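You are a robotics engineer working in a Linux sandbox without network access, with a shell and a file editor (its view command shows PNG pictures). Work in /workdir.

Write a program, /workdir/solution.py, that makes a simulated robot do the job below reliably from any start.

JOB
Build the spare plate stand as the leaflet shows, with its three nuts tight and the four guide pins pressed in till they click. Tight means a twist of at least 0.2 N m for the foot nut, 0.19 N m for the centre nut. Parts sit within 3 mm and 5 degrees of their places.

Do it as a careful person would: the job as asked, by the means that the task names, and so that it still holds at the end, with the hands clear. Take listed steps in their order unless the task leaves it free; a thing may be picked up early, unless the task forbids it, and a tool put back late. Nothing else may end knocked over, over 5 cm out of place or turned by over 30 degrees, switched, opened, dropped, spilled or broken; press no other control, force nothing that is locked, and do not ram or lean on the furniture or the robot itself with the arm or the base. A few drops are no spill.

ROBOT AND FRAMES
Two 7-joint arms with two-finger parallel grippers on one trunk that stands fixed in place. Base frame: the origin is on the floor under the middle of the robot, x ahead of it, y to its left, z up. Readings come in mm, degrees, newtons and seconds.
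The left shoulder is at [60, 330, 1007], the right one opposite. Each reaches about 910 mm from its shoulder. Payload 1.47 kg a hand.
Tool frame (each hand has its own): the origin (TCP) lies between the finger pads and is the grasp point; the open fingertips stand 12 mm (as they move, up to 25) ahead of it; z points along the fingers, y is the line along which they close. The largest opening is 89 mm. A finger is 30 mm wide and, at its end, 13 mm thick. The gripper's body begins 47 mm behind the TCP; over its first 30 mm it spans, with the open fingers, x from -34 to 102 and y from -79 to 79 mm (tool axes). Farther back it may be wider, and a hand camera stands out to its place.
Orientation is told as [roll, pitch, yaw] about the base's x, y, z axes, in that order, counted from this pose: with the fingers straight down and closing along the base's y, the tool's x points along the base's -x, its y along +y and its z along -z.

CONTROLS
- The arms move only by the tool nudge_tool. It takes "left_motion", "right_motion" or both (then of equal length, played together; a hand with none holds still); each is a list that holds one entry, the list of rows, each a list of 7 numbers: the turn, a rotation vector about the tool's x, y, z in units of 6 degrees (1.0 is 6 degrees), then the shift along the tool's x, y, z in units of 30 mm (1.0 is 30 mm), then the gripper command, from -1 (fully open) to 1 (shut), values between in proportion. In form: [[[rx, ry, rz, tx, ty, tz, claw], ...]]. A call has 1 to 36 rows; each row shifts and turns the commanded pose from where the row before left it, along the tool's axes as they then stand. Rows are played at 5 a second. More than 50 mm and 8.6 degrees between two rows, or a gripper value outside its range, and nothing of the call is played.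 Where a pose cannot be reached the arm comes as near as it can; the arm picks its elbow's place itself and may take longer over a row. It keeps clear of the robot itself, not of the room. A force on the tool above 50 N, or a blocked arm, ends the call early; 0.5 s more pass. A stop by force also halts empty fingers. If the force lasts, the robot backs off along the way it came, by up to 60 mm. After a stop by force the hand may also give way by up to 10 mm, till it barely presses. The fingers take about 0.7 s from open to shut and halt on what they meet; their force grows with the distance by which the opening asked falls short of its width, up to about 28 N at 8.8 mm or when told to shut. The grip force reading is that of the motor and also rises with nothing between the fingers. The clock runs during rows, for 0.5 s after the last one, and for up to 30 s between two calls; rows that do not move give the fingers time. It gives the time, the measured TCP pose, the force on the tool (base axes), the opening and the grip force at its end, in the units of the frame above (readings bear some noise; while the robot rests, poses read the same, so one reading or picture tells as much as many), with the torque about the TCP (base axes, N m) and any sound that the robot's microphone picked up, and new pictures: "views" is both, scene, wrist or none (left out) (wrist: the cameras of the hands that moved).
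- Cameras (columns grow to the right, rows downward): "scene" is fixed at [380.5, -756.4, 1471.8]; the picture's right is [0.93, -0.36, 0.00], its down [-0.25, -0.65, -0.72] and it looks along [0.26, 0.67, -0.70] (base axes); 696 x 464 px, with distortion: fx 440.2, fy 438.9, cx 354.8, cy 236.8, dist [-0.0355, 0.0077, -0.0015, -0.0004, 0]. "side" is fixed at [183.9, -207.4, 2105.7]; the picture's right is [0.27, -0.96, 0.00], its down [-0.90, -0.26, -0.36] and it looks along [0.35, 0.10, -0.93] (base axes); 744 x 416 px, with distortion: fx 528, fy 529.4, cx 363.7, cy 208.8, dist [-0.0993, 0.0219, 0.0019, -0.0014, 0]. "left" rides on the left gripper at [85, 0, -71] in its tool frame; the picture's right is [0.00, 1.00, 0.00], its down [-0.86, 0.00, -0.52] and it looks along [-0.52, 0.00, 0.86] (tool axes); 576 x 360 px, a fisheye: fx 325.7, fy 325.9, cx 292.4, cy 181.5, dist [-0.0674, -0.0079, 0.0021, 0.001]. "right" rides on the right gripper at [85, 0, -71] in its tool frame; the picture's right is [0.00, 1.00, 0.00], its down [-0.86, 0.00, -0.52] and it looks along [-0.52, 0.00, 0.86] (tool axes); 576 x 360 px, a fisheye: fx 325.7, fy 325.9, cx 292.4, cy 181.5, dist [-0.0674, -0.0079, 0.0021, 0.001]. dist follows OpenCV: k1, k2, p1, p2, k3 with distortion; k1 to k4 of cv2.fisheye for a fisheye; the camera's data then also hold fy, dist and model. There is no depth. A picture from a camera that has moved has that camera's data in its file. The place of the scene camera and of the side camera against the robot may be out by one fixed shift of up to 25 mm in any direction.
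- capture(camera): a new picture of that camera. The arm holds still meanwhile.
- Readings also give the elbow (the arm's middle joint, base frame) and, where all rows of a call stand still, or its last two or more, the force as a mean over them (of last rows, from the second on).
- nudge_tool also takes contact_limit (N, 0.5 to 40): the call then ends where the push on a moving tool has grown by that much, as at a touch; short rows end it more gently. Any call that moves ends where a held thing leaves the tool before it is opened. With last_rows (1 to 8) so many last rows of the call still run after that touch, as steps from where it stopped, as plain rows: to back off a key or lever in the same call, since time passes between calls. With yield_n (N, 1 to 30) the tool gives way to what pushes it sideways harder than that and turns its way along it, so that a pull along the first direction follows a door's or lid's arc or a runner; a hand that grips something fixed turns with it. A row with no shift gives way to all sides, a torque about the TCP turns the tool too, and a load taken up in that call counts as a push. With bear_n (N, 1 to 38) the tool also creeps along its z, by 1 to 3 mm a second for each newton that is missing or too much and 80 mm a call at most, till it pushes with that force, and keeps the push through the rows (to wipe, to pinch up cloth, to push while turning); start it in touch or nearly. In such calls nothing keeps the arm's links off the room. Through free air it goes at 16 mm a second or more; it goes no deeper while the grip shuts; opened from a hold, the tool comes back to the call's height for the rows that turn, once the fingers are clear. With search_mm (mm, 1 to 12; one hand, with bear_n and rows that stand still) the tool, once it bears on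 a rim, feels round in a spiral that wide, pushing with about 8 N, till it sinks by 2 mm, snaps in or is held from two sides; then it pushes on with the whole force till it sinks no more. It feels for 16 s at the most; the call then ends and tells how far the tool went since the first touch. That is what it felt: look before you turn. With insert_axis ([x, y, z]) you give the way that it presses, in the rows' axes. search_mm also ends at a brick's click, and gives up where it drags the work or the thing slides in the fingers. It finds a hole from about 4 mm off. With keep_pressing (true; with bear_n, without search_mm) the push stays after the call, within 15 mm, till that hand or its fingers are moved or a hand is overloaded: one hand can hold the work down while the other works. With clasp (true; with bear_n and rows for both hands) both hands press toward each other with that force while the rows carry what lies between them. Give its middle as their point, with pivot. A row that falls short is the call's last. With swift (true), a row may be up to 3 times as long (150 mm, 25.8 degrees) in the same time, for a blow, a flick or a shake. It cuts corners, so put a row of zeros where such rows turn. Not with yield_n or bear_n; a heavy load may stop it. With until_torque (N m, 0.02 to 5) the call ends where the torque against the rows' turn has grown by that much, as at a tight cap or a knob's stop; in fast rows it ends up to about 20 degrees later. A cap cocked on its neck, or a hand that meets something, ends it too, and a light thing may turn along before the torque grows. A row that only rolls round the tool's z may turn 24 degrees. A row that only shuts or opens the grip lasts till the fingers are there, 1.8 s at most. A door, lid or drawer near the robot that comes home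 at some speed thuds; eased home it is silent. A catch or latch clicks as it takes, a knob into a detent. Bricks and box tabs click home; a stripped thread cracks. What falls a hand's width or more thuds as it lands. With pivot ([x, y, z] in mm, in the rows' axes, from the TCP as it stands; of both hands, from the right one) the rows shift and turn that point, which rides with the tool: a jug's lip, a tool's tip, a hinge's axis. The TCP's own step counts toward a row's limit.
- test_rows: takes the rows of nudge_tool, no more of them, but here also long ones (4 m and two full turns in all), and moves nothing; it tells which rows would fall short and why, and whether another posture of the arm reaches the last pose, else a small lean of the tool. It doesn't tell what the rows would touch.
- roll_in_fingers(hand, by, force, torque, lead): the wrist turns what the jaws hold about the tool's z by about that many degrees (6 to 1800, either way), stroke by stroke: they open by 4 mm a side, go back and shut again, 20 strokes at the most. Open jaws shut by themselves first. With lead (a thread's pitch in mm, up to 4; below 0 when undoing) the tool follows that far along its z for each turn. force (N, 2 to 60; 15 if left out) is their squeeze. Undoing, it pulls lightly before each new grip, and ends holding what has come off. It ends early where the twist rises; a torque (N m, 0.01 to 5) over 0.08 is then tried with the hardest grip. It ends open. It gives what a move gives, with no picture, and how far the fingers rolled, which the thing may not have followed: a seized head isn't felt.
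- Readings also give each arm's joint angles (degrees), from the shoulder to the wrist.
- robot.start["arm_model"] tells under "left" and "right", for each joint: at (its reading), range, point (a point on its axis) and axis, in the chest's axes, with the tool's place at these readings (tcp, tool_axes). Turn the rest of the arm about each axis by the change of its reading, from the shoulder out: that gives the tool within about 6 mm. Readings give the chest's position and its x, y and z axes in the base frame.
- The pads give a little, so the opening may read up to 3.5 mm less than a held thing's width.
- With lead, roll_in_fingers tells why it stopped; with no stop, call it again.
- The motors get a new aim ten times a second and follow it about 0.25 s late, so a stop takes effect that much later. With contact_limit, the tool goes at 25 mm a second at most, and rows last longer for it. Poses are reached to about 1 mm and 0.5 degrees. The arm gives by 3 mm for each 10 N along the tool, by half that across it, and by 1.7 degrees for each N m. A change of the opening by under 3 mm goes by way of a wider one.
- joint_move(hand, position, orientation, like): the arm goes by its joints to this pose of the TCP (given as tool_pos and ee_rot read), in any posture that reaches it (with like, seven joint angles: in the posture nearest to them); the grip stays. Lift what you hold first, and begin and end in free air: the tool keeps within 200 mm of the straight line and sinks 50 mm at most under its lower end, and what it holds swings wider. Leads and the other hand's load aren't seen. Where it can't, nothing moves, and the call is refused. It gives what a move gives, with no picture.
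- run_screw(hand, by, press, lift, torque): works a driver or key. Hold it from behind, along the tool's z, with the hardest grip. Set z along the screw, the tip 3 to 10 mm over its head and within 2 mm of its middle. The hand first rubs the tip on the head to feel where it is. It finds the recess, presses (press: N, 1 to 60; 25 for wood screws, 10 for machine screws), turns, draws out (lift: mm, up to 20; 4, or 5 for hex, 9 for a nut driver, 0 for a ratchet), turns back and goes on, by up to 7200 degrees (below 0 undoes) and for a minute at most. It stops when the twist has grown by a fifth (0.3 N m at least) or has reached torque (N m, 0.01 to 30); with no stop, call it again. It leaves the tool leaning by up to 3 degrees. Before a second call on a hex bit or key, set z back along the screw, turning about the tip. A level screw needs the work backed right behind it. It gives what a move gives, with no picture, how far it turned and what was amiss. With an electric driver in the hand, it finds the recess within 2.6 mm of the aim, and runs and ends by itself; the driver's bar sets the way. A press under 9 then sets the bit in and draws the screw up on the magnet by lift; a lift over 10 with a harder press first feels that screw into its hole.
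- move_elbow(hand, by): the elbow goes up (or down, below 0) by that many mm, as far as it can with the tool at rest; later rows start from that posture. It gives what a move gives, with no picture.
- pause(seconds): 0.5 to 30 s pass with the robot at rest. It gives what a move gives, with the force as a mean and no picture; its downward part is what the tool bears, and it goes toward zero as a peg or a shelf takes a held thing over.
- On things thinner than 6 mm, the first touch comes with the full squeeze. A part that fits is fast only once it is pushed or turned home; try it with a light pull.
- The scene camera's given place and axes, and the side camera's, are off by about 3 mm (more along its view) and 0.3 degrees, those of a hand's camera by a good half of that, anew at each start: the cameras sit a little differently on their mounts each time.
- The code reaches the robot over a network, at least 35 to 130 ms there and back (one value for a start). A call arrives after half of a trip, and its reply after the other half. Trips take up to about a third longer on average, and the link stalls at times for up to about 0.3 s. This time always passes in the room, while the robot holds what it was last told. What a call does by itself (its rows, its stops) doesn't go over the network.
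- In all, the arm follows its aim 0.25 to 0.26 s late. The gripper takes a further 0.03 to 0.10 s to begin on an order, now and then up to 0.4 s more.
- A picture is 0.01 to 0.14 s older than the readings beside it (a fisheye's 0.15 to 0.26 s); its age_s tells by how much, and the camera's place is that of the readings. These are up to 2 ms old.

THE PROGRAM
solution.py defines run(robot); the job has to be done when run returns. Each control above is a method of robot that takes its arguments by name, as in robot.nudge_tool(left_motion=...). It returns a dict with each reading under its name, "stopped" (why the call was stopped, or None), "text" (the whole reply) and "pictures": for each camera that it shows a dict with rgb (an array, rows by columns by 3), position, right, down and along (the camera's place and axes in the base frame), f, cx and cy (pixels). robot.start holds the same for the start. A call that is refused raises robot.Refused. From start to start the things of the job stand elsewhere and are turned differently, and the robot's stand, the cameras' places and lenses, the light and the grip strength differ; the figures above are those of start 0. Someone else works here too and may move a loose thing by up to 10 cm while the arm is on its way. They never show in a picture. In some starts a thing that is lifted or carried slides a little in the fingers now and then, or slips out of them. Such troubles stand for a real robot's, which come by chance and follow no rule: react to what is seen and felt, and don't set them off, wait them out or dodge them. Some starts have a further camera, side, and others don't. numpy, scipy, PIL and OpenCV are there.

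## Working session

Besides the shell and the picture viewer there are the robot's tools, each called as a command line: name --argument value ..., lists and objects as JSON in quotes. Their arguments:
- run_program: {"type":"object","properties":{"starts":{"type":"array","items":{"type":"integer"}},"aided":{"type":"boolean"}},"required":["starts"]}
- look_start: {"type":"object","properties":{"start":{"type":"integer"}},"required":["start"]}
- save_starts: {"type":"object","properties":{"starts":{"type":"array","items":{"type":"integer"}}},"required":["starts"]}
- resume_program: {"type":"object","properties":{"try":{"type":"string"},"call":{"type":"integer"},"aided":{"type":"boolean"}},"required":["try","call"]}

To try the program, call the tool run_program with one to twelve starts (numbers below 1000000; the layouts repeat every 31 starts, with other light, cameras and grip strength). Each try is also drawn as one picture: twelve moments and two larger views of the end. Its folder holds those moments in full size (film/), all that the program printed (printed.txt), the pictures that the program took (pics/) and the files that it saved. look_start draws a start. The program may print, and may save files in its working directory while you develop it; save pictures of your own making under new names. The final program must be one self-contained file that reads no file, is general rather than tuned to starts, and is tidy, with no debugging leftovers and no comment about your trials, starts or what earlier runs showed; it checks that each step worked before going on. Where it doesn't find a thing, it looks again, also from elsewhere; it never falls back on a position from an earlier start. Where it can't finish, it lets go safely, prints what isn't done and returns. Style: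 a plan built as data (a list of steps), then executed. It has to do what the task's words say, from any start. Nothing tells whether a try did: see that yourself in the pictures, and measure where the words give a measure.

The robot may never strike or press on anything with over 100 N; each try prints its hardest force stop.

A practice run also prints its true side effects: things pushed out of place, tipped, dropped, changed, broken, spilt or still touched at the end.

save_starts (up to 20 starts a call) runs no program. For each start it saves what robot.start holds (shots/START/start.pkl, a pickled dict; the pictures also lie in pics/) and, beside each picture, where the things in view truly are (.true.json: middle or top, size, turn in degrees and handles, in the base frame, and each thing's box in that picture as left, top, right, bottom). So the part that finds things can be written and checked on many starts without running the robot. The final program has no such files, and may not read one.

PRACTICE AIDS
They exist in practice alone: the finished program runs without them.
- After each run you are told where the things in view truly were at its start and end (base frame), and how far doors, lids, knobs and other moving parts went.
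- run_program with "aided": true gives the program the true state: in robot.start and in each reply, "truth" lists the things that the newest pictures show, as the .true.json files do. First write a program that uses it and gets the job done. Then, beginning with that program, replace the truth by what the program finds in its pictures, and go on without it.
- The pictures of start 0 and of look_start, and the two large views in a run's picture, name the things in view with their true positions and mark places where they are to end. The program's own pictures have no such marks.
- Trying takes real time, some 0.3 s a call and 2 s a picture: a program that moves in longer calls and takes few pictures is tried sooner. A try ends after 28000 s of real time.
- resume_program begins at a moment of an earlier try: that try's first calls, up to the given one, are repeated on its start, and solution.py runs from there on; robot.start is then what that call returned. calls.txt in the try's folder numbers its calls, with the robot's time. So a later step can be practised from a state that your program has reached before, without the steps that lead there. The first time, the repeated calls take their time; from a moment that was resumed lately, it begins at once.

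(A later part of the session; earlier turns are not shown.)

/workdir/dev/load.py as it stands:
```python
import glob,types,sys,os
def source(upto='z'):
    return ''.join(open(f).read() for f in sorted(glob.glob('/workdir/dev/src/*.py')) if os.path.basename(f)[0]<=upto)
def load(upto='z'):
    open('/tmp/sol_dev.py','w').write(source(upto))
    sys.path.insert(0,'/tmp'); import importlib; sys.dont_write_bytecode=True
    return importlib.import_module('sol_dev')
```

```bash
cd /workdir; ls; wc -l dev/src/* solution.py; ls runs | tail -5; cat dev/mk.py
```

```text
dev
pics
runs
shots
solution.py
start0
tt.py
   198 dev/src/a_geometry.py
    65 dev/src/b_parts.py
   214 dev/src/c_vision.py
   209 dev/src/d_arm.py
   105 dev/src/e_bench.py
   238 dev/src/f_planner.py
   425 dev/src/g_job.py
  1563 solution.py
  3017 total
020_start12
020_start3
020_start4
020_start5
020_start7
# usage: mk.py [final] | [from=RUN:STEP] [last=N] [exp=file] [quiet]
import sys,pickle,base64,zlib
sys.path.insert(0,'/workdir/dev')
from load import source
a=dict(x.split('=') if '=' in x else (x,1) for x in sys.argv[1:])
s=source()
if 'final' not in a:
    first,state,call=0,'',0
    if 'from' in a:
        run,step=a['from'].split(':'); step=step if step=='end' else int(step)
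        call,d=pickle.load(open(f'/workdir/runs/{run}/states.pkl','rb'))[step]; first=int(a.get('first',0 if step=='end' else step))
        state=base64.b64encode(zlib.compress(pickle.dumps(d))).decode(); print('resume',run,'call',call)
    s+=f"\n\nSKIP=[{a.get('skip','')}]\nFIRST,LAST,CALL0,STATE,VERBOSE={first},{a.get('last')},{call},'{state}',{'quiet' not in a}\n"+open('/workdir/dev/debug.py').read()
    if 'exp' in a: s+=open(a['exp']).read()
open('/workdir/solution.py','w').write(s); compile(s,'solution.py','exec')
```

```bash
cd /workdir; cat dev/src/g_job.py
```

```text
# ---------------------------------------------------------------- the work

@dataclass(eq=False)
class Seat:
    """A part's place on its parent, the height above that at which the two meet, and that at which it rests when set down."""
    kind: Kind
    parent: Kind
    place: tuple
    entry: float
    proud: float = 0.0
    torque: float = 0.0


HIGH_LOOKOUTS = ((620, 330), (620, -330), (560, 100), (560, -100), (700, 450), (700, -450))
LOOKOUTS = {"left": ((60, 340), (170, 220), (150, 20), (20, 130)), "right": ((20, -450), (0, -280), (110, -130))}
CLOSE, WIDE = (6, 4, 3, 2, 2), (12, 8, 5, 3, 2, 2)
SLIDING, TURNING = (0.3, 0.5, 4, 0.3, 0.3, 0.7), (3, 0.5, 3, 0.5, 4, 1)
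SCATTER = ((0, 0), (0, 0), (1.5, 0), (-1.5, 0), (0, 1.5), (0, -1.5))
STROKE_LIFT = 3.0


class Job:
    def __init__(self, robot):
        self.arms = {hand: Arm(robot, hand) for hand in HANDS}
        self.arm, self.bench, self.seated = None, Bench(), {}
        self.load = self.move = self.origin = self.grasp = self.usual_grasp = self.usual_support = None

    # ---- getting about

    def use(self, hand):
        if self.arm and self.arm.hand != hand:
            self.park()
        self.arm = self.arms[hand]
        return self.arm

    def park(self):
        self.travel(tool((400, 450 * side_of(self.arm.hand), 1080), 180), OPEN)

    def travel(self, pose, opening=0.0):
        """Takes the hand to a pose by a clear path, changing its opening only once it is under way."""
        arm, riding = self.arm, fingers(self.arm.width)
        riding += self.load.kind.solids.at(inv(self.grasp)) if self.load else fingers(opening)
        path = route(arm.hand, arm.pose, pose, riding, self.bench.obstacles(self.load))
        early = min(2, len(path) - 1)
        arm.follow(path, [arm.opening] * early + [opening] * (len(path) - early))

    def look_from(self, hand, pose):
        self.use(hand)
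        self.travel(within_reach(hand, [pose])[0], OPEN)
        return self.arm.look()

    # ---- finding things

    @property
    def base(self):
        return self.bench.all(BASE)[0]

    def lookout(self, offset):
        return camera_pose(self.base.place + (*offset, 0), 400)

    def find_base(self):
        views = []
        for x, y in HIGH_LOOKOUTS:
            arm, pose = self.arms["left" if y > 0 else "right"], camera_pose((x, y, TABLE), 540)
            if len(views) < 2:
                arm.swing(pose)
                views.append(arm.look())
            else:
                views.append(self.look_from(arm.hand, pose))
            if len(views) > 1:
                self.bench = Bench()
                self.bench.measure_room(views)
                self.bench.discover(views, [BASE])
                if self.bench.all(BASE):
                    return
        raise Trouble("the base is nowhere to be seen")

    def survey(self):
        """Looks over the whole table, checks each arm and its camera against the base, and finds all things."""
        views, base = [], self.base
        for hand, offsets in LOOKOUTS.items():
            side = side_of(hand)
            poses = [self.lookout(offset) for offset in offsets]
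            poses += [camera_pose(base.place + (0, 30 * side, 13), 280, 180 + turn * side, pitch)
                      for turn, pitch in ((0, 5), (90, 15), (-90, 15))]
            own = [self.look_from(hand, pose) for pose in poses]
            mount, pose, support = calibrate(base.pose, own, Solids())
            if support < 0.5:
                raise Trouble(f"the {hand} camera does not show the base clearly")
            base.pose = base.pose if views else pose
            self.arm.mount, self.arm.offset = mount, self.arm.offset + base.place - pose[:3, 3]
            for view in own:
                view.mount, view.given = mount, shifted(view.given, base.place - pose[:3, 3])
            views += own
        self.bench.discover(views, (COLUMN, CARRIER, SLIDE, HOLDER, REST, RAIL, FOOT_NUT, PIN, CENTRE_NUT))

    def viewpoints(self):
        """Hands and poses to look from: first over the places where missing parts were last seen, then all round."""
        for kind in self.bench.missing(PARTS):
            if kind in self.bench.last_seen:
                for offset in ((0, 60, 0), (0, -60, 0)):
                    yield self.arm.hand, camera_pose(self.bench.last_seen[kind] + offset, 400)
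        places = [(hand, self.lookout(offset)) for hand, offsets in LOOKOUTS.items() for offset in offsets]
        yield from sorted(places, key=lambda place: (place[0] != self.arm.hand, norm(place[1] - self.arm.pose)))

    def search(self):
        """Looks again, from one place after another, for any part whose place is not known."""
        views = []
        for hand, pose in self.viewpoints():
            if not self.bench.missing(PARTS):
                return
            views.append(self.look_from(hand, pose))
            self.bench.review(views[-1])
            self.bench.discover(views, self.bench.missing(PARTS))

    def sight_stand(self, parent, view):
        """Brings the stand's place up to date from a view of one of its pieces, or of a lower one if that is hidden."""
        for piece in [parent] + [piece for kind in (COLUMN, BASE) for piece in self.bench.all(kind, loose=False)]:
            others = self.bench.solids(piece)
            if len(outline(piece.kind, piece.pose, view, others)[0]) > 30:
                pose, support = refine(piece.kind, piece.pose, [view], others, (1.5, 1.5, 0.2, 0.05, 0.05, 1), CLOSE)
                if support < 0.45:
                    raise Trouble(f"the {piece.kind.name} is not where it was")
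                return self.bench.move_stand(piece, pose)

    # ---- picking up

    def still_there(self, thing, view):
        """Fits a part afresh to a view, and tells whether it lies where the plan took it to be."""
        pose, support = self.bench.fit(thing, [view], 1.2)
        if support < 0.85:
            pose, support = max((pose, support), self.bench.fit(thing, [view], 6), key=lambda fit: fit[1] + 0.1 * (fit[0] is pose))
        if support < 0.5:
            self.bench.forget(thing)
            return False
        shift, thing.pose = np.abs(apply(pose, thing.kind.skin) - apply(thing.pose, thing.kind.skin)).max(), pose
        return shift < 4

    def approach(self, move):
        """Brings the open hand round the part. Returns False if things are no longer as the plan took them to be."""
        thing, arm = move.thing, self.use(move.hand)
        self.travel(raised(thing.pose @ move.held, HOVER), move.grip.opening)
        view = arm.look()
        if self.bench.review(view) or not self.still_there(thing, view):
            return False
        for height in (HOVER / 2, 4):
            if arm.feel(raised(thing.pose @ move.held, height), 8):
                raise Trouble(f"the hand met something on its way down to the {thing.kind.name}")
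        if not self.still_there(thing, arm.look()):
            self.withdraw()
            return False
        arm.settle(thing.pose @ move.held, 1.0)
        return True

    def take(self, move):
        """Shuts the hand on the part, sees how it sits between the fingers and lifts it a little."""
        thing, arm = move.thing, self.arm
        arm.grip(0)
        view = arm.look()
        miss = inv(move.held) @ inv(thing.pose) @ arm.pose
        guess = arm.pose @ inv(move.held @ frame(miss[:3, 3] * (1, 0, 1), pitch=math.degrees(math.asin(miss[0, 2]))))
        freedom = (1.5, 0.5, 1 if thing.kind is CARRIER else 0.3, 0.3, 0.7, 0 if thing.kind.is_round else 1)
        thing.pose, support = refine(thing.kind, guess, [view], self.bench.solids(thing), freedom, WIDE, self.pivot())
        if support < 0.5 or not -3.5 < arm.width - move.grip.width < 2.5:
            arm.grip(move.grip.opening)
            self.bench.forget(thing)
            raise Trouble(f"the fingers did not get a proper hold of the {thing.kind.name}")
        self.load, self.move, self.origin, self.usual_support = thing, move, thing.pose, support
        self.grasp = self.usual_grasp = inv(thing.pose) @ arm.pose
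        arm.go(raised(arm.pose, 25), 12)

    def pivot(self):
        """The level frame between the finger pads, about whose y axis a held part may turn."""
        return frame(apply(self.arm.pose, (0, 0, 15)), tool_angles(self.arm.pose)[0])

    def see_load(self, view):
        """Finds how the load sits in the hand. It may have slid down between the fingers or, less likely, turned."""
        thing, pose, pivot = self.load, self.arm.pose, self.pivot()
        others, falls = self.bench.solids(thing), np.arange(0, min(thing.kind.height / 2, 50) + 6, 5)
        trials = [((0, 0, -fall, 0, 0, 0), SLIDING) for fall in falls]
        trials += [((ahead, 0, -fall, 0, pitch, 0), TURNING) for pitch in (0, 8, -8, 16, -16, 26, -26)
                   for ahead, fall in ((0, 0), (0, -5), (0, 7), (4, 2), (-4, 2))]
        best = -1
        for index, (change, freedom) in enumerate(trials):
            guess = pivot @ twist(change) @ inv(pivot) @ pose @ inv(self.usual_grasp)
            found, support = refine(thing.kind, guess, [view], others, freedom, WIDE, pivot)
            if support > best + 0.04:
                best, thing.pose, changed = support, found, index > 0
            if best > self.usual_support - 0.12:
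                break
        if best < 0.45:
            raise Trouble(f"the {thing.kind.name} has shifted too far in the hand")
        self.grasp = inv(thing.pose) @ pose
        if changed:
            self.usual_grasp = self.grasp
        return best

    # ---- setting down

    def withdraw(self):
        """Rises until the fingertips are above whatever stands between them."""
        arm = self.arm
        points = self.bench.solids().near(arm.pose[:3, 3], 50).skin(8)
        tops = points[norm(points[:, :2] - arm.pose[:2, 3], axis=1) < 50, 2]
        arm.go(raised(arm.pose, np.clip(tops.max(initial=0) + 40 - arm.pose[2, 3], 30, 110)))

    def let_go(self):
        arm = self.arm
        arm.ease()
        self.load.pose, self.load = arm.pose @ inv(self.grasp), None
        arm.grip(self.move.grip.opening)
        self.withdraw()

    def set_down(self, goal):
        arm = self.arm
        self.travel(raised(goal, 25) @ self.grasp)
        self.see_load(arm.look())
        arm.go(raised(goal, 8) @ self.grasp)
        arm.feel(raised(goal, -4) @ self.grasp, 3, 4)
        thing = self.load
        self.let_go()
        thing.pose = goal
        self.still_there(thing, arm.look())

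    def set_in(self, seat):
        """Lines the load up with its seat by sight and lowers it by feel, trying a little aside if it meets the rim."""
        arm, thing, parent = self.arm, self.load, self.parent_of(seat)
        inside = inv(parent.pose) @ self.move.goal

        def over(height, offset=(0, 0)):
            return shifted(parent.pose @ inside, self.pivot()[:3, :3] @ (*offset, height)) @ self.grasp

        def height():
            return (arm.pose @ inv(self.grasp) - parent.pose @ inside)[2, 3]

        def take_aim():
            view = arm.look()
            self.see_load(view)
            self.sight_stand(parent, view)

        self.travel(over(seat.entry + 22))
        take_aim()
        for offset in SCATTER:
            arm.go(over(seat.entry + 9))
            take_aim()
            arm.settle(over(seat.entry + 4, offset), 0.6, inv(self.grasp)[:3, 3])
            arm.feel(over(max(seat.entry - 7, seat.proud - 2), offset), 4, 3)
            note("height", height())
            before = seat.entry - 2
            while seat.proud + 1 < height() < before - 0.5:
                before = height()
                arm.feel(raised(arm.pose, seat.proud - 3 - before), 9)
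                note("height", height())
                if height() > seat.proud + 1:
                    arm.play([shifted(arm.pose, arm.force * GIVE * (1, 1, 0))])
            if height() < seat.proud + 2 and (thing.kind is not PIN or self.press_home()):
                self.let_go()
                return self.confirm(thing, seat, parent.pose @ inside)
            arm.go(raised(arm.pose, max(seat.entry + 9 - height(), 3)), 10)
        raise Trouble(f"the {thing.kind.name} does not go into its place")

    def press_home(self):
        """Pushes the held pin down until it clicks. If nothing is heard, tries with a light pull whether it is fast."""
        arm, clicks = self.arm, self.arm.clicks
        arm.feel(raised(arm.pose, -12), 17, 3)
        note("pressed", arm.clicks - clicks)
        arm.ease()
        return arm.clicks > clicks or arm.feel(raised(arm.pose, 5), 4, 2)

    def confirm(self, thing, seat, place):
        """Checks by sight that a part which was let go sits in its seat."""
        expected = raised(place, 0 if thing.kind is PIN else seat.proud)
        pose, support = refine(thing.kind, expected, [self.arm.look()], self.bench.solids(thing), (1, 1, 0.5, 0.3, 0.3, 1), CLOSE)
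        if support < 0.5 or np.abs(apply(pose, thing.kind.skin) - apply(expected, thing.kind.skin)).max() > 3:
            self.bench.forget(thing)
            raise Trouble(f"the {thing.kind.name} is not seen in its place")
        thing.pose, thing.loose, self.seated[seat] = expected, False, thing
        thing.pose[:2] = (frame(pose[:3, 3], heading(pose[:3, 0]) - heading(expected[:3, 0])) @ frame(-expected[:3, 3]) @ expected)[:2]

    def carry_out(self, move, seat=None):
        if not self.approach(move):
            return
        if move.purpose == "twist":
            self.arm.grip(0)
            self.arm.grip(OPEN)
            self.withdraw()
            self.bench.forget(move.thing)
            return
        self.take(move)
        if move.purpose == "fit":
            self.set_in(seat)
        else:
            self.set_down(move.goal)

    def recover(self):
        """After trouble: puts back what the hand still holds and gets clear."""
        arm = self.arm
        arm.ease()
        if self.load and arm.width < 4:
            self.load.pose = arm.pose @ inv(self.grasp)
            self.bench.forget(self.load)
            note("DROP", self.load.kind.name, six(self.load.pose), [(t["name"], t["centre"], t["tilt"], t["foot_top_z"]) for t in (arm.look(), DEV["truth"])[1] or [] if t["name"].split()[-1] == self.load.kind.name.split()[-1]])
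            self.load = None
        if self.load:
            arm.go(raised(arm.pose, 15))
            self.set_down(self.origin)
        else:
            self.withdraw()

    # ---- the steps

    def parent_of(self, seat):
        return self.bench.all(seat.parent)[0]

    def place_of(self, seat):
        return self.parent_of(seat).pose @ frame(seat.place)

    def fit(self, seat):
        for _ in range(8):
            self.search()
            move = plan_move(self.bench, self.bench.all(seat.kind, loose=True), self.place_of(seat), seat.entry + 20)
            if move is None:
                raise Trouble(f"no {seat.kind.name} can be reached")
            self.carry_out(move, seat)
            if seat in self.seated:
                return
        raise Trouble(f"the {seat.kind.name} is still not in its place")

    def make_room(self, *seats):
        """Moves aside a part that stands where the hand must swing to turn these nuts."""
        def roomy():
            strokes = [plan_strokes(self.bench, seat.kind, self.place_of(seat), self.seated.get(seat)) for seat in seats]
            return all(stroke and stroke[2] - stroke[3] > 45 for stroke in strokes)

        for _ in range(4):
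            self.search()
            move = not roomy() and plan_clearing(self.bench, [self.place_of(seat)[:3, 3] for seat in seats], roomy)
            if not move:
                return
            self.carry_out(move)

    def tighten(self, seat):
        """Turns a nut down stroke by stroke. Once it resists, goes on in small steps until the twist reads high enough."""
        self.make_room(seat)
        nut = self.seated[seat]
        strokes = plan_strokes(self.bench, seat.kind, self.place_of(seat), nut)
        if strokes is None:
            raise Trouble(f"there is no room to turn the {seat.kind.name}")
        hand, grip, first, last = strokes
        arm = self.use(hand)

        def sweep(start, end, step):
            return [frame(self.place_of(seat)[:3, 3] + (0, 0, STROKE_LIFT), yaw) @ grip.pose
                    for yaw in np.linspace(start, end, math.ceil(abs(start - end) / step) + 1)]

        self.travel(raised(sweep(first, last, 8)[0], 25), grip.opening)
        self.sight_stand(self.parent_of(seat), arm.look())
        stroke, axis = sweep(first, last, 8), self.place_of(seat)[:3, 3]
        if arm.feel(stroke[0], 8):
            raise Trouble(f"the hand met something on its way down to the {seat.kind.name}")
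        turns, resists, firm = 0.0, False, 0
        while firm < 3:
            if turns > seat.proud + 4:
                raise Trouble(f"the {seat.kind.name} does not get tight")
            if resists:
                arm.grip(0)
                twists = []
                for pose in sweep(first, last, 5)[1:13]:
                    arm.go(pose)
                    twists.append(arm.torque_about(axis))
                note("twists", turns, np.array(twists))
                firm, resists = firm + sum(twist > seat.torque + 0.02 for twist in twists), max(twists) > 0.15
            else:
                resists = arm.play(stroke[:1] + stroke, [grip.opening] + [0] * len(stroke), until_torque=0.22)
                resists = resists or arm.torque_about(axis) > 0.12 or turns > seat.proud + 1
            here = first + wrap(tool_angles(arm.pose)[0] - first)
            turns += max(first - here, 10) / 360
            back = [arm.pose] + (sweep(here, first, 8)[1:] if firm < 3 else [])
            arm.follow(back, [grip.opening] * len(back))
        nut.pose = self.place_of(seat)
        self.withdraw()
        pose, support = refine(nut.kind, nut.pose, [arm.look()], self.bench.solids(nut), (1, 1, 3, 0, 0, 0), WIDE)


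COLUMN_SEAT = Seat(COLUMN, BASE, (0, 0, 13), 21)
FOOT_NUT_SEATS = [Seat(FOOT_NUT, BASE, (x, y, 19), 15, 6, 0.2) for x, y in pair(78)]
SLIDE_SEAT = Seat(SLIDE, COLUMN, (0, 0, 81), 55)
CARRIER_SEAT = Seat(CARRIER, SLIDE, (0, 0, 68), 23)
CENTRE_NUT_SEAT = Seat(CENTRE_NUT, SLIDE, (0, 0, 78), 13, 5, 0.19)
RAIL_SEATS = [Seat(RAIL, CARRIER, (0, y, 10), 7) for y in (31.5, -31.5)]
PIN_SEATS = [Seat(PIN, CARRIER, (x, y, 2), 8, 4) for x, y in corners(62, 50)]

PLAN = [
    ("find the base", Job.find_base),
    ("find the parts", Job.survey),
    ("set the column on the base", Job.fit, COLUMN_SEAT),
    ("make room for the foot nuts", Job.make_room, *FOOT_NUT_SEATS),
    ("put on the first foot nut", Job.fit, FOOT_NUT_SEATS[0]),
    ("tighten the first foot nut", Job.tighten, FOOT_NUT_SEATS[0]),
    ("put on the second foot nut", Job.fit, FOOT_NUT_SEATS[1]),
    ("tighten the second foot nut", Job.tighten, FOOT_NUT_SEATS[1]),
    ("put the slide in the column", Job.fit, SLIDE_SEAT),
    ("lay the carrier on the slide", Job.fit, CARRIER_SEAT),
    ("put on the centre nut", Job.fit, CENTRE_NUT_SEAT),
    ("tighten the centre nut", Job.tighten, CENTRE_NUT_SEAT),
    *((f"lay rail {number}", Job.fit, seat) for number, seat in enumerate(RAIL_SEATS, 1)),
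    *((f"press in guide pin {number}", Job.fit, seat) for number, seat in enumerate(PIN_SEATS, 1)),
    ("take the hands away", Job.park),
]


def run(robot):
    job = Job(robot)
    for title, action, *details in PLAN:
        for _ in range(4):
            try:
                action(job, *details)
                break
            except Trouble as trouble:
                print(f"{title}: {trouble}")
                job.recover()
        else:
            return
```

```bash
cd /workdir; cat dev/src/a_geometry.py dev/src/b_parts.py
```

```text
"""Builds the spare plate stand from the leaflet.

The hand cameras find the parts and keep a model of the table up to date, a
planner picks a hand, a grasp and a clear path for each part, and the steps of
PLAN are carried out in order, each checked before the next one begins.
Lengths are in mm, angles in degrees, poses are 4 x 4 matrices in the base frame.
"""
import itertools
import math
from dataclasses import dataclass, field, replace

import cv2
import numpy as np
from numpy.linalg import inv, norm
from scipy.spatial.transform import Rotation

HANDS = ("left", "right")
TABLE = 740.0


class Trouble(Exception):
    """Something did not go as planned."""


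# ---------------------------------------------------------------- geometry

def frame(place=(0, 0, 0), yaw=0.0, pitch=0.0, roll=0.0):
    (cy, sy), (cp, sp), (cr, sr) = ((math.cos(a), math.sin(a)) for a in map(math.radians, (yaw, pitch, roll)))
    return np.array([[cy * cp, cy * sp * sr - sy * cr, cy * sp * cr + sy * sr, place[0]],
                     [sy * cp, sy * sp * sr + cy * cr, sy * sp * cr - cy * sr, place[1]],
                     [-sp, cp * sr, cp * cr, place[2]],
                     [0.0, 0.0, 0.0, 1.0]])


def twist(amounts):
    """The small motion given by three shifts and three turns about x, y and z."""
    return frame(amounts[:3], *amounts[:2:-1])


def apply(pose, points):
    return np.asarray(points, float) @ pose[:3, :3].T + pose[:3, 3]


def shifted(pose, by):
    return frame(by) @ pose


def raised(pose, by):
    return shifted(pose, (0, 0, by))


def turned(pose, centre, angle):
    """The pose after a turn about the vertical through a point."""
    return frame(centre, angle) @ frame(-np.asarray(centre)) @ pose


def heading(vector):
    return math.degrees(math.atan2(vector[1], vector[0]))


def wrap(angle):
    return (angle + 180) % 360 - 180


def turn_between(a, b):
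    return math.degrees(math.acos(np.clip((np.trace(a[:3, :3].T @ b[:3, :3]) - 1) / 2, -1, 1)))


class Solids:
    """A union of boxes and cylinders, each with its own frame and half sizes."""

    def __init__(self, poses=(), halves=(), rounds=()):
        self.poses = np.reshape(poses, (-1, 4, 4)).astype(float)
        self.halves = np.reshape(halves, (-1, 3)).astype(float)
        self.rounds = np.array(rounds, bool)

    def __add__(self, other):
        return Solids(np.concatenate([self.poses, other.poses]), np.concatenate([self.halves, other.halves]),
                      np.concatenate([self.rounds, other.rounds]))

    def __iter__(self):
        return (Solids(*one) for one in zip(self.poses, self.halves, self.rounds[:, None]))

    def at(self, pose):
        return Solids(pose @ self.poses, self.halves, self.rounds)

    def grown(self, by):
        return Solids(self.poses, self.halves + by, self.rounds)

    def local(self, points):
        return (np.asarray(points, float)[None] - self.poses[:, None, :3, 3]) @ self.poses[:, :3, :3]

    def distances(self, points):
        """The signed distance of every point from every solid."""
        local = self.local(points)
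        out = np.abs(local) - self.halves[:, None]
        radial = np.hypot(local[self.rounds, :, 0], local[self.rounds, :, 1]) - self.halves[self.rounds, :1]
        out[self.rounds, :, 0], out[self.rounds, :, 1] = radial, -np.inf
        return norm(np.maximum(out, 0), axis=2) + np.minimum(out.max(axis=2), 0)

    def distance(self, points):
        return self.distances(points).min(axis=0, initial=np.inf)

    def only(self, keep):
        return Solids(self.poses[keep], self.halves[keep], self.rounds[keep])

    def near(self, point, radius):
        return self.only(self.distances([point])[:, 0] < radius)

    def gaps(self, poses, others, rise=0.0):
        """The least room between these solids, set at each pose and swept up by rise, and each of the others."""
        mine = poses[:, None] @ self.poses
        mine[..., 2, 3] += rise / 2
        found = others.distances(mine[..., :3, 3].reshape(-1, 3)).T.reshape(*mine.shape[:2], -1)
        found -= norm(self.halves, axis=1)[:, None] + rise / 2
        pose, own, other = np.nonzero(found < 30)
        a, b = mine[pose, own], others.poses[other]
        axes_a, axes_b = a[:, :3, :3].transpose(0, 2, 1), b[:, :3, :3].transpose(0, 2, 1)
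        both = np.concatenate([axes_a, axes_b], axis=1)
        axes = np.concatenate([both, np.cross(both, (0, 0, 1)), np.cross(axes_a[:, :, None], axes_b[:, None]).reshape(-1, 9, 3)], axis=1) + 1e-9
        axes /= norm(axes, axis=2, keepdims=True)
        room = np.abs(axes @ (b - a)[:, :3, 3:])[..., 0] - np.abs(axes[..., 2]) * rise / 2
        for placed, halves, rounds in ((a, self.halves[own], self.rounds[own]), (b, others.halves[other], others.rounds[other])):
            x, y, z = (np.abs(axes @ placed[:, :3, :3]) * halves[:, None]).transpose(2, 0, 1)
            room -= np.where(rounds[:, None], np.hypot(x, y), x + y) + z
        found[pose, own, other] = room.max(axis=1, initial=-np.inf)
        return found.min(axis=1)

    def hides(self, eye, points):
        """For each point, whether a solid lies between it and the eye."""
        start = self.local([eye])
        ray = self.local(points) - start + 1e-9
        one, two = (-self.halves[:, None] - start) / ray, (self.halves[:, None] - start) / ray
        enter, leave = np.minimum(one, two), np.maximum(one, two)
        start, ray = start[self.rounds, :, :2], ray[self.rounds, :, :2]
        square = (ray * ray).sum(axis=2)
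        middle = -(ray * start).sum(axis=2) / square
        spread = np.sqrt(np.maximum(middle ** 2 - ((start * start).sum(axis=2) - self.halves[self.rounds, :1] ** 2) / square, 0))
        enter[self.rounds, :, 0], leave[self.rounds, :, 0] = middle - spread, middle + spread
        enter, leave = enter.max(axis=2), leave.min(axis=2)
        return ((enter < leave) & (enter < 1) & (leave > 0)).any(axis=0)

    def skin(self, step):
        """Points spread over the surface."""
        found = [np.zeros((0, 3))]
        for pose, half, is_round in zip(self.poses, self.halves, self.rounds):
            grid = np.stack(np.meshgrid(*(np.linspace(-1, 1, int(2 * h / step) + 2) for h in half)), -1).reshape(-1, 3)
            grid = grid[np.abs(grid).max(axis=1) == 1]
            if is_round:
                grid[:, :2] *= (np.abs(grid[:, :2]).max(axis=1) / (norm(grid[:, :2], axis=1) + 1e-9))[:, None]
            found.append(apply(pose, grid * half))
        return np.concatenate(found)

    def rims(self, step):
        """Points along all edges, as rows of: place, normal of one face, normal of the other."""
        found = [np.zeros((0, 3, 3))]
        for pose, half, is_round in zip(self.poses, self.halves, self.rounds):
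            axes, rows = np.eye(3), []
            if is_round:
                for angle in np.linspace(0, math.tau, max(12, int(math.tau * half[0] / step)), endpoint=False):
                    out = np.array([math.cos(angle), math.sin(angle), 0])
                    rows += [(half * (out + end), out, end) for end in (axes[2], -axes[2])]
            else:
                for axis, one, two in itertools.product(range(3), (1, -1), (1, -1)):
                    count = max(1, int(2 * half[axis] / step))
                    normals = one * axes[axis - 1], two * axes[axis - 2]
                    rows += [(half * (sum(normals) + along * axes[axis]), *normals)
                             for along in (2 * np.arange(count) + 1) / count - 1]
            rows = np.array(rows) @ pose[:3, :3].T
            rows[:, 0] += pose[:3, 3]
            found.append(rows)
        return np.concatenate(found)


def block(xs, ys, zs):
    low, high = np.sort(np.array([xs, ys, zs], float), axis=1).T
    return Solids(frame((low + high) / 2), (high - low) / 2, [False])


def slab(length, width, zs, places=((0, 0),)):
    return union(block((x - length / 2, x + length / 2), (y - width / 2, y + width / 2), zs) for x, y in places)


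def rod(diameter, zs, places=((0, 0),)):
    boxes = slab(diameter, diameter, zs, places)
    return Solids(boxes.poses, boxes.halves, ~boxes.rounds)


def union(solids):
    return sum(solids, Solids())


def pair(x):
    return [(x, 0), (-x, 0)]


def corners(x, y):
    return [(x, y), (x, -y), (-x, y), (-x, -y)]


# ---------------------------------------------------------------- the things on the table

@dataclass(eq=False)
class Kind:
    """A type of thing. Its frame lies in the middle of its underside, with x along its length."""
    name: str
    colours: tuple
    solids: Solids
    holes: Solids = field(default_factory=Solids)
    is_round: bool = False
    count: int = 1
    bevel: float = 0.0
    faint: Solids = field(default_factory=Solids)

    def __post_init__(self):
        self.skin = self.solids.skin(6)
        self.height = self.skin[:, 2].max()
        self.radius = norm(self.skin[:, :2], axis=1).max()
        step = np.clip(self.radius / 20, 1.5, 8)
        rims = self.solids.rims(step)
        filled = sum(self.solids.distance(rims[:, 0] + 0.2 * (a * rims[:, 1] + b * rims[:, 2])) < 0
                     for a, b in corners(1, 1))
        rims[:, 0] -= self.bevel * (rims[:, 1] + rims[:, 2])
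        mouths = self.holes.rims(step)
        mouths = mouths[self.solids.distance(mouths[:, 0] + 0.2 * mouths[:, 2]) > 0]
        self.edges = np.concatenate([rims[filled == 1], mouths])


BASE = Kind("base", ("dark",), slab(230, 130, (0, 13)) + rod(6, (13, 34), pair(78)), bevel=0.3)
COLUMN = Kind("column", ("metal",), slab(190, 56, (0, 6)) + slab(80, 42.4, (6, 136)),
              rod(8.5, (0, 6), pair(78)) + slab(73, 35, (3, 136)))
SLIDE = Kind("slide", ("dark",), slab(72, 33.5, (0, 55)) + slab(79.4, 42.4, (55, 68.5))
             + rod(5.5, (68.5, 91)) + rod(5.5, (68.5, 76), pair(28)), faint=slab(80, 40, (-1, 3)))
CARRIER = Kind("carrier", ("metal",), slab(94, 48, (0, 10)) + slab(30, 120, (0, 10), pair(62))
               + rod(5, (10, 17), corners(54, 31.5)), rod(8.5, (0, 10), [(0, 0)] + pair(28)) + rod(9.5, (0, 10), corners(62, 50)),
               bevel=0.35)
RAIL = Kind("rail", ("blue",), slab(122, 18, (0, 16)), count=2)
FOOT_NUT = Kind("foot nut", ("orange", "wood"), rod(25.1, (0, 16)) + rod(27, (0.8, 15)), rod(7, (0, 16)) + rod(10.4, (0, 16)),
                is_round=True, count=2, faint=rod(30, (14, 15.5)) + rod(30, (-1, 0.5)))
CENTRE_NUT = Kind("centre nut", ("metal", "wood"), rod(23.2, (0, 12.3)) + rod(25.6, (0.7, 11.5)), rod(7.2, (0, 12.3)) + rod(10.6, (0, 12.3)),
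                  is_round=True, faint=rod(30, (11, 12)) + rod(30, (-1, 0.4)))
PIN = Kind("guide pin", ("red",), rod(7, (0, 8)) + rod(13.6, (8, 29)) + rod(6.2, (29, 38.6)), is_round=True, count=4,
           faint=rod(16, (28.5, 38)) + rod(16, (-1, 2)))
HOLDER = Kind("parts holder", ("dark",), slab(84, 84, (0, 17)))
REST = Kind("wooden rest", ("wood", "orange"), slab(102, 10, (0, 12)) + slab(10, 76, (0, 12), pair(56)))
LEAFLET = Kind("leaflet", ("metal", "dark", "blue", "red", "orange", "wood"), slab(420, 193, (0, 2)))
LEAFLET_BOARD = Kind("leaflet's board", (), slab(420, 2, (0, 328)).at(frame((0, -96, 0), roll=-36)))
PARTS = (COLUMN, CARRIER, SLIDE, RAIL, FOOT_NUT, PIN, CENTRE_NUT)


@dataclass(eq=False)
class Thing:
    kind: Kind
    pose: np.ndarray
    loose: bool = True

    @property
    def place(self):
        return self.pose[:3, 3]

    @property
    def solids(self):
        return self.kind.solids.at(self.pose)
```

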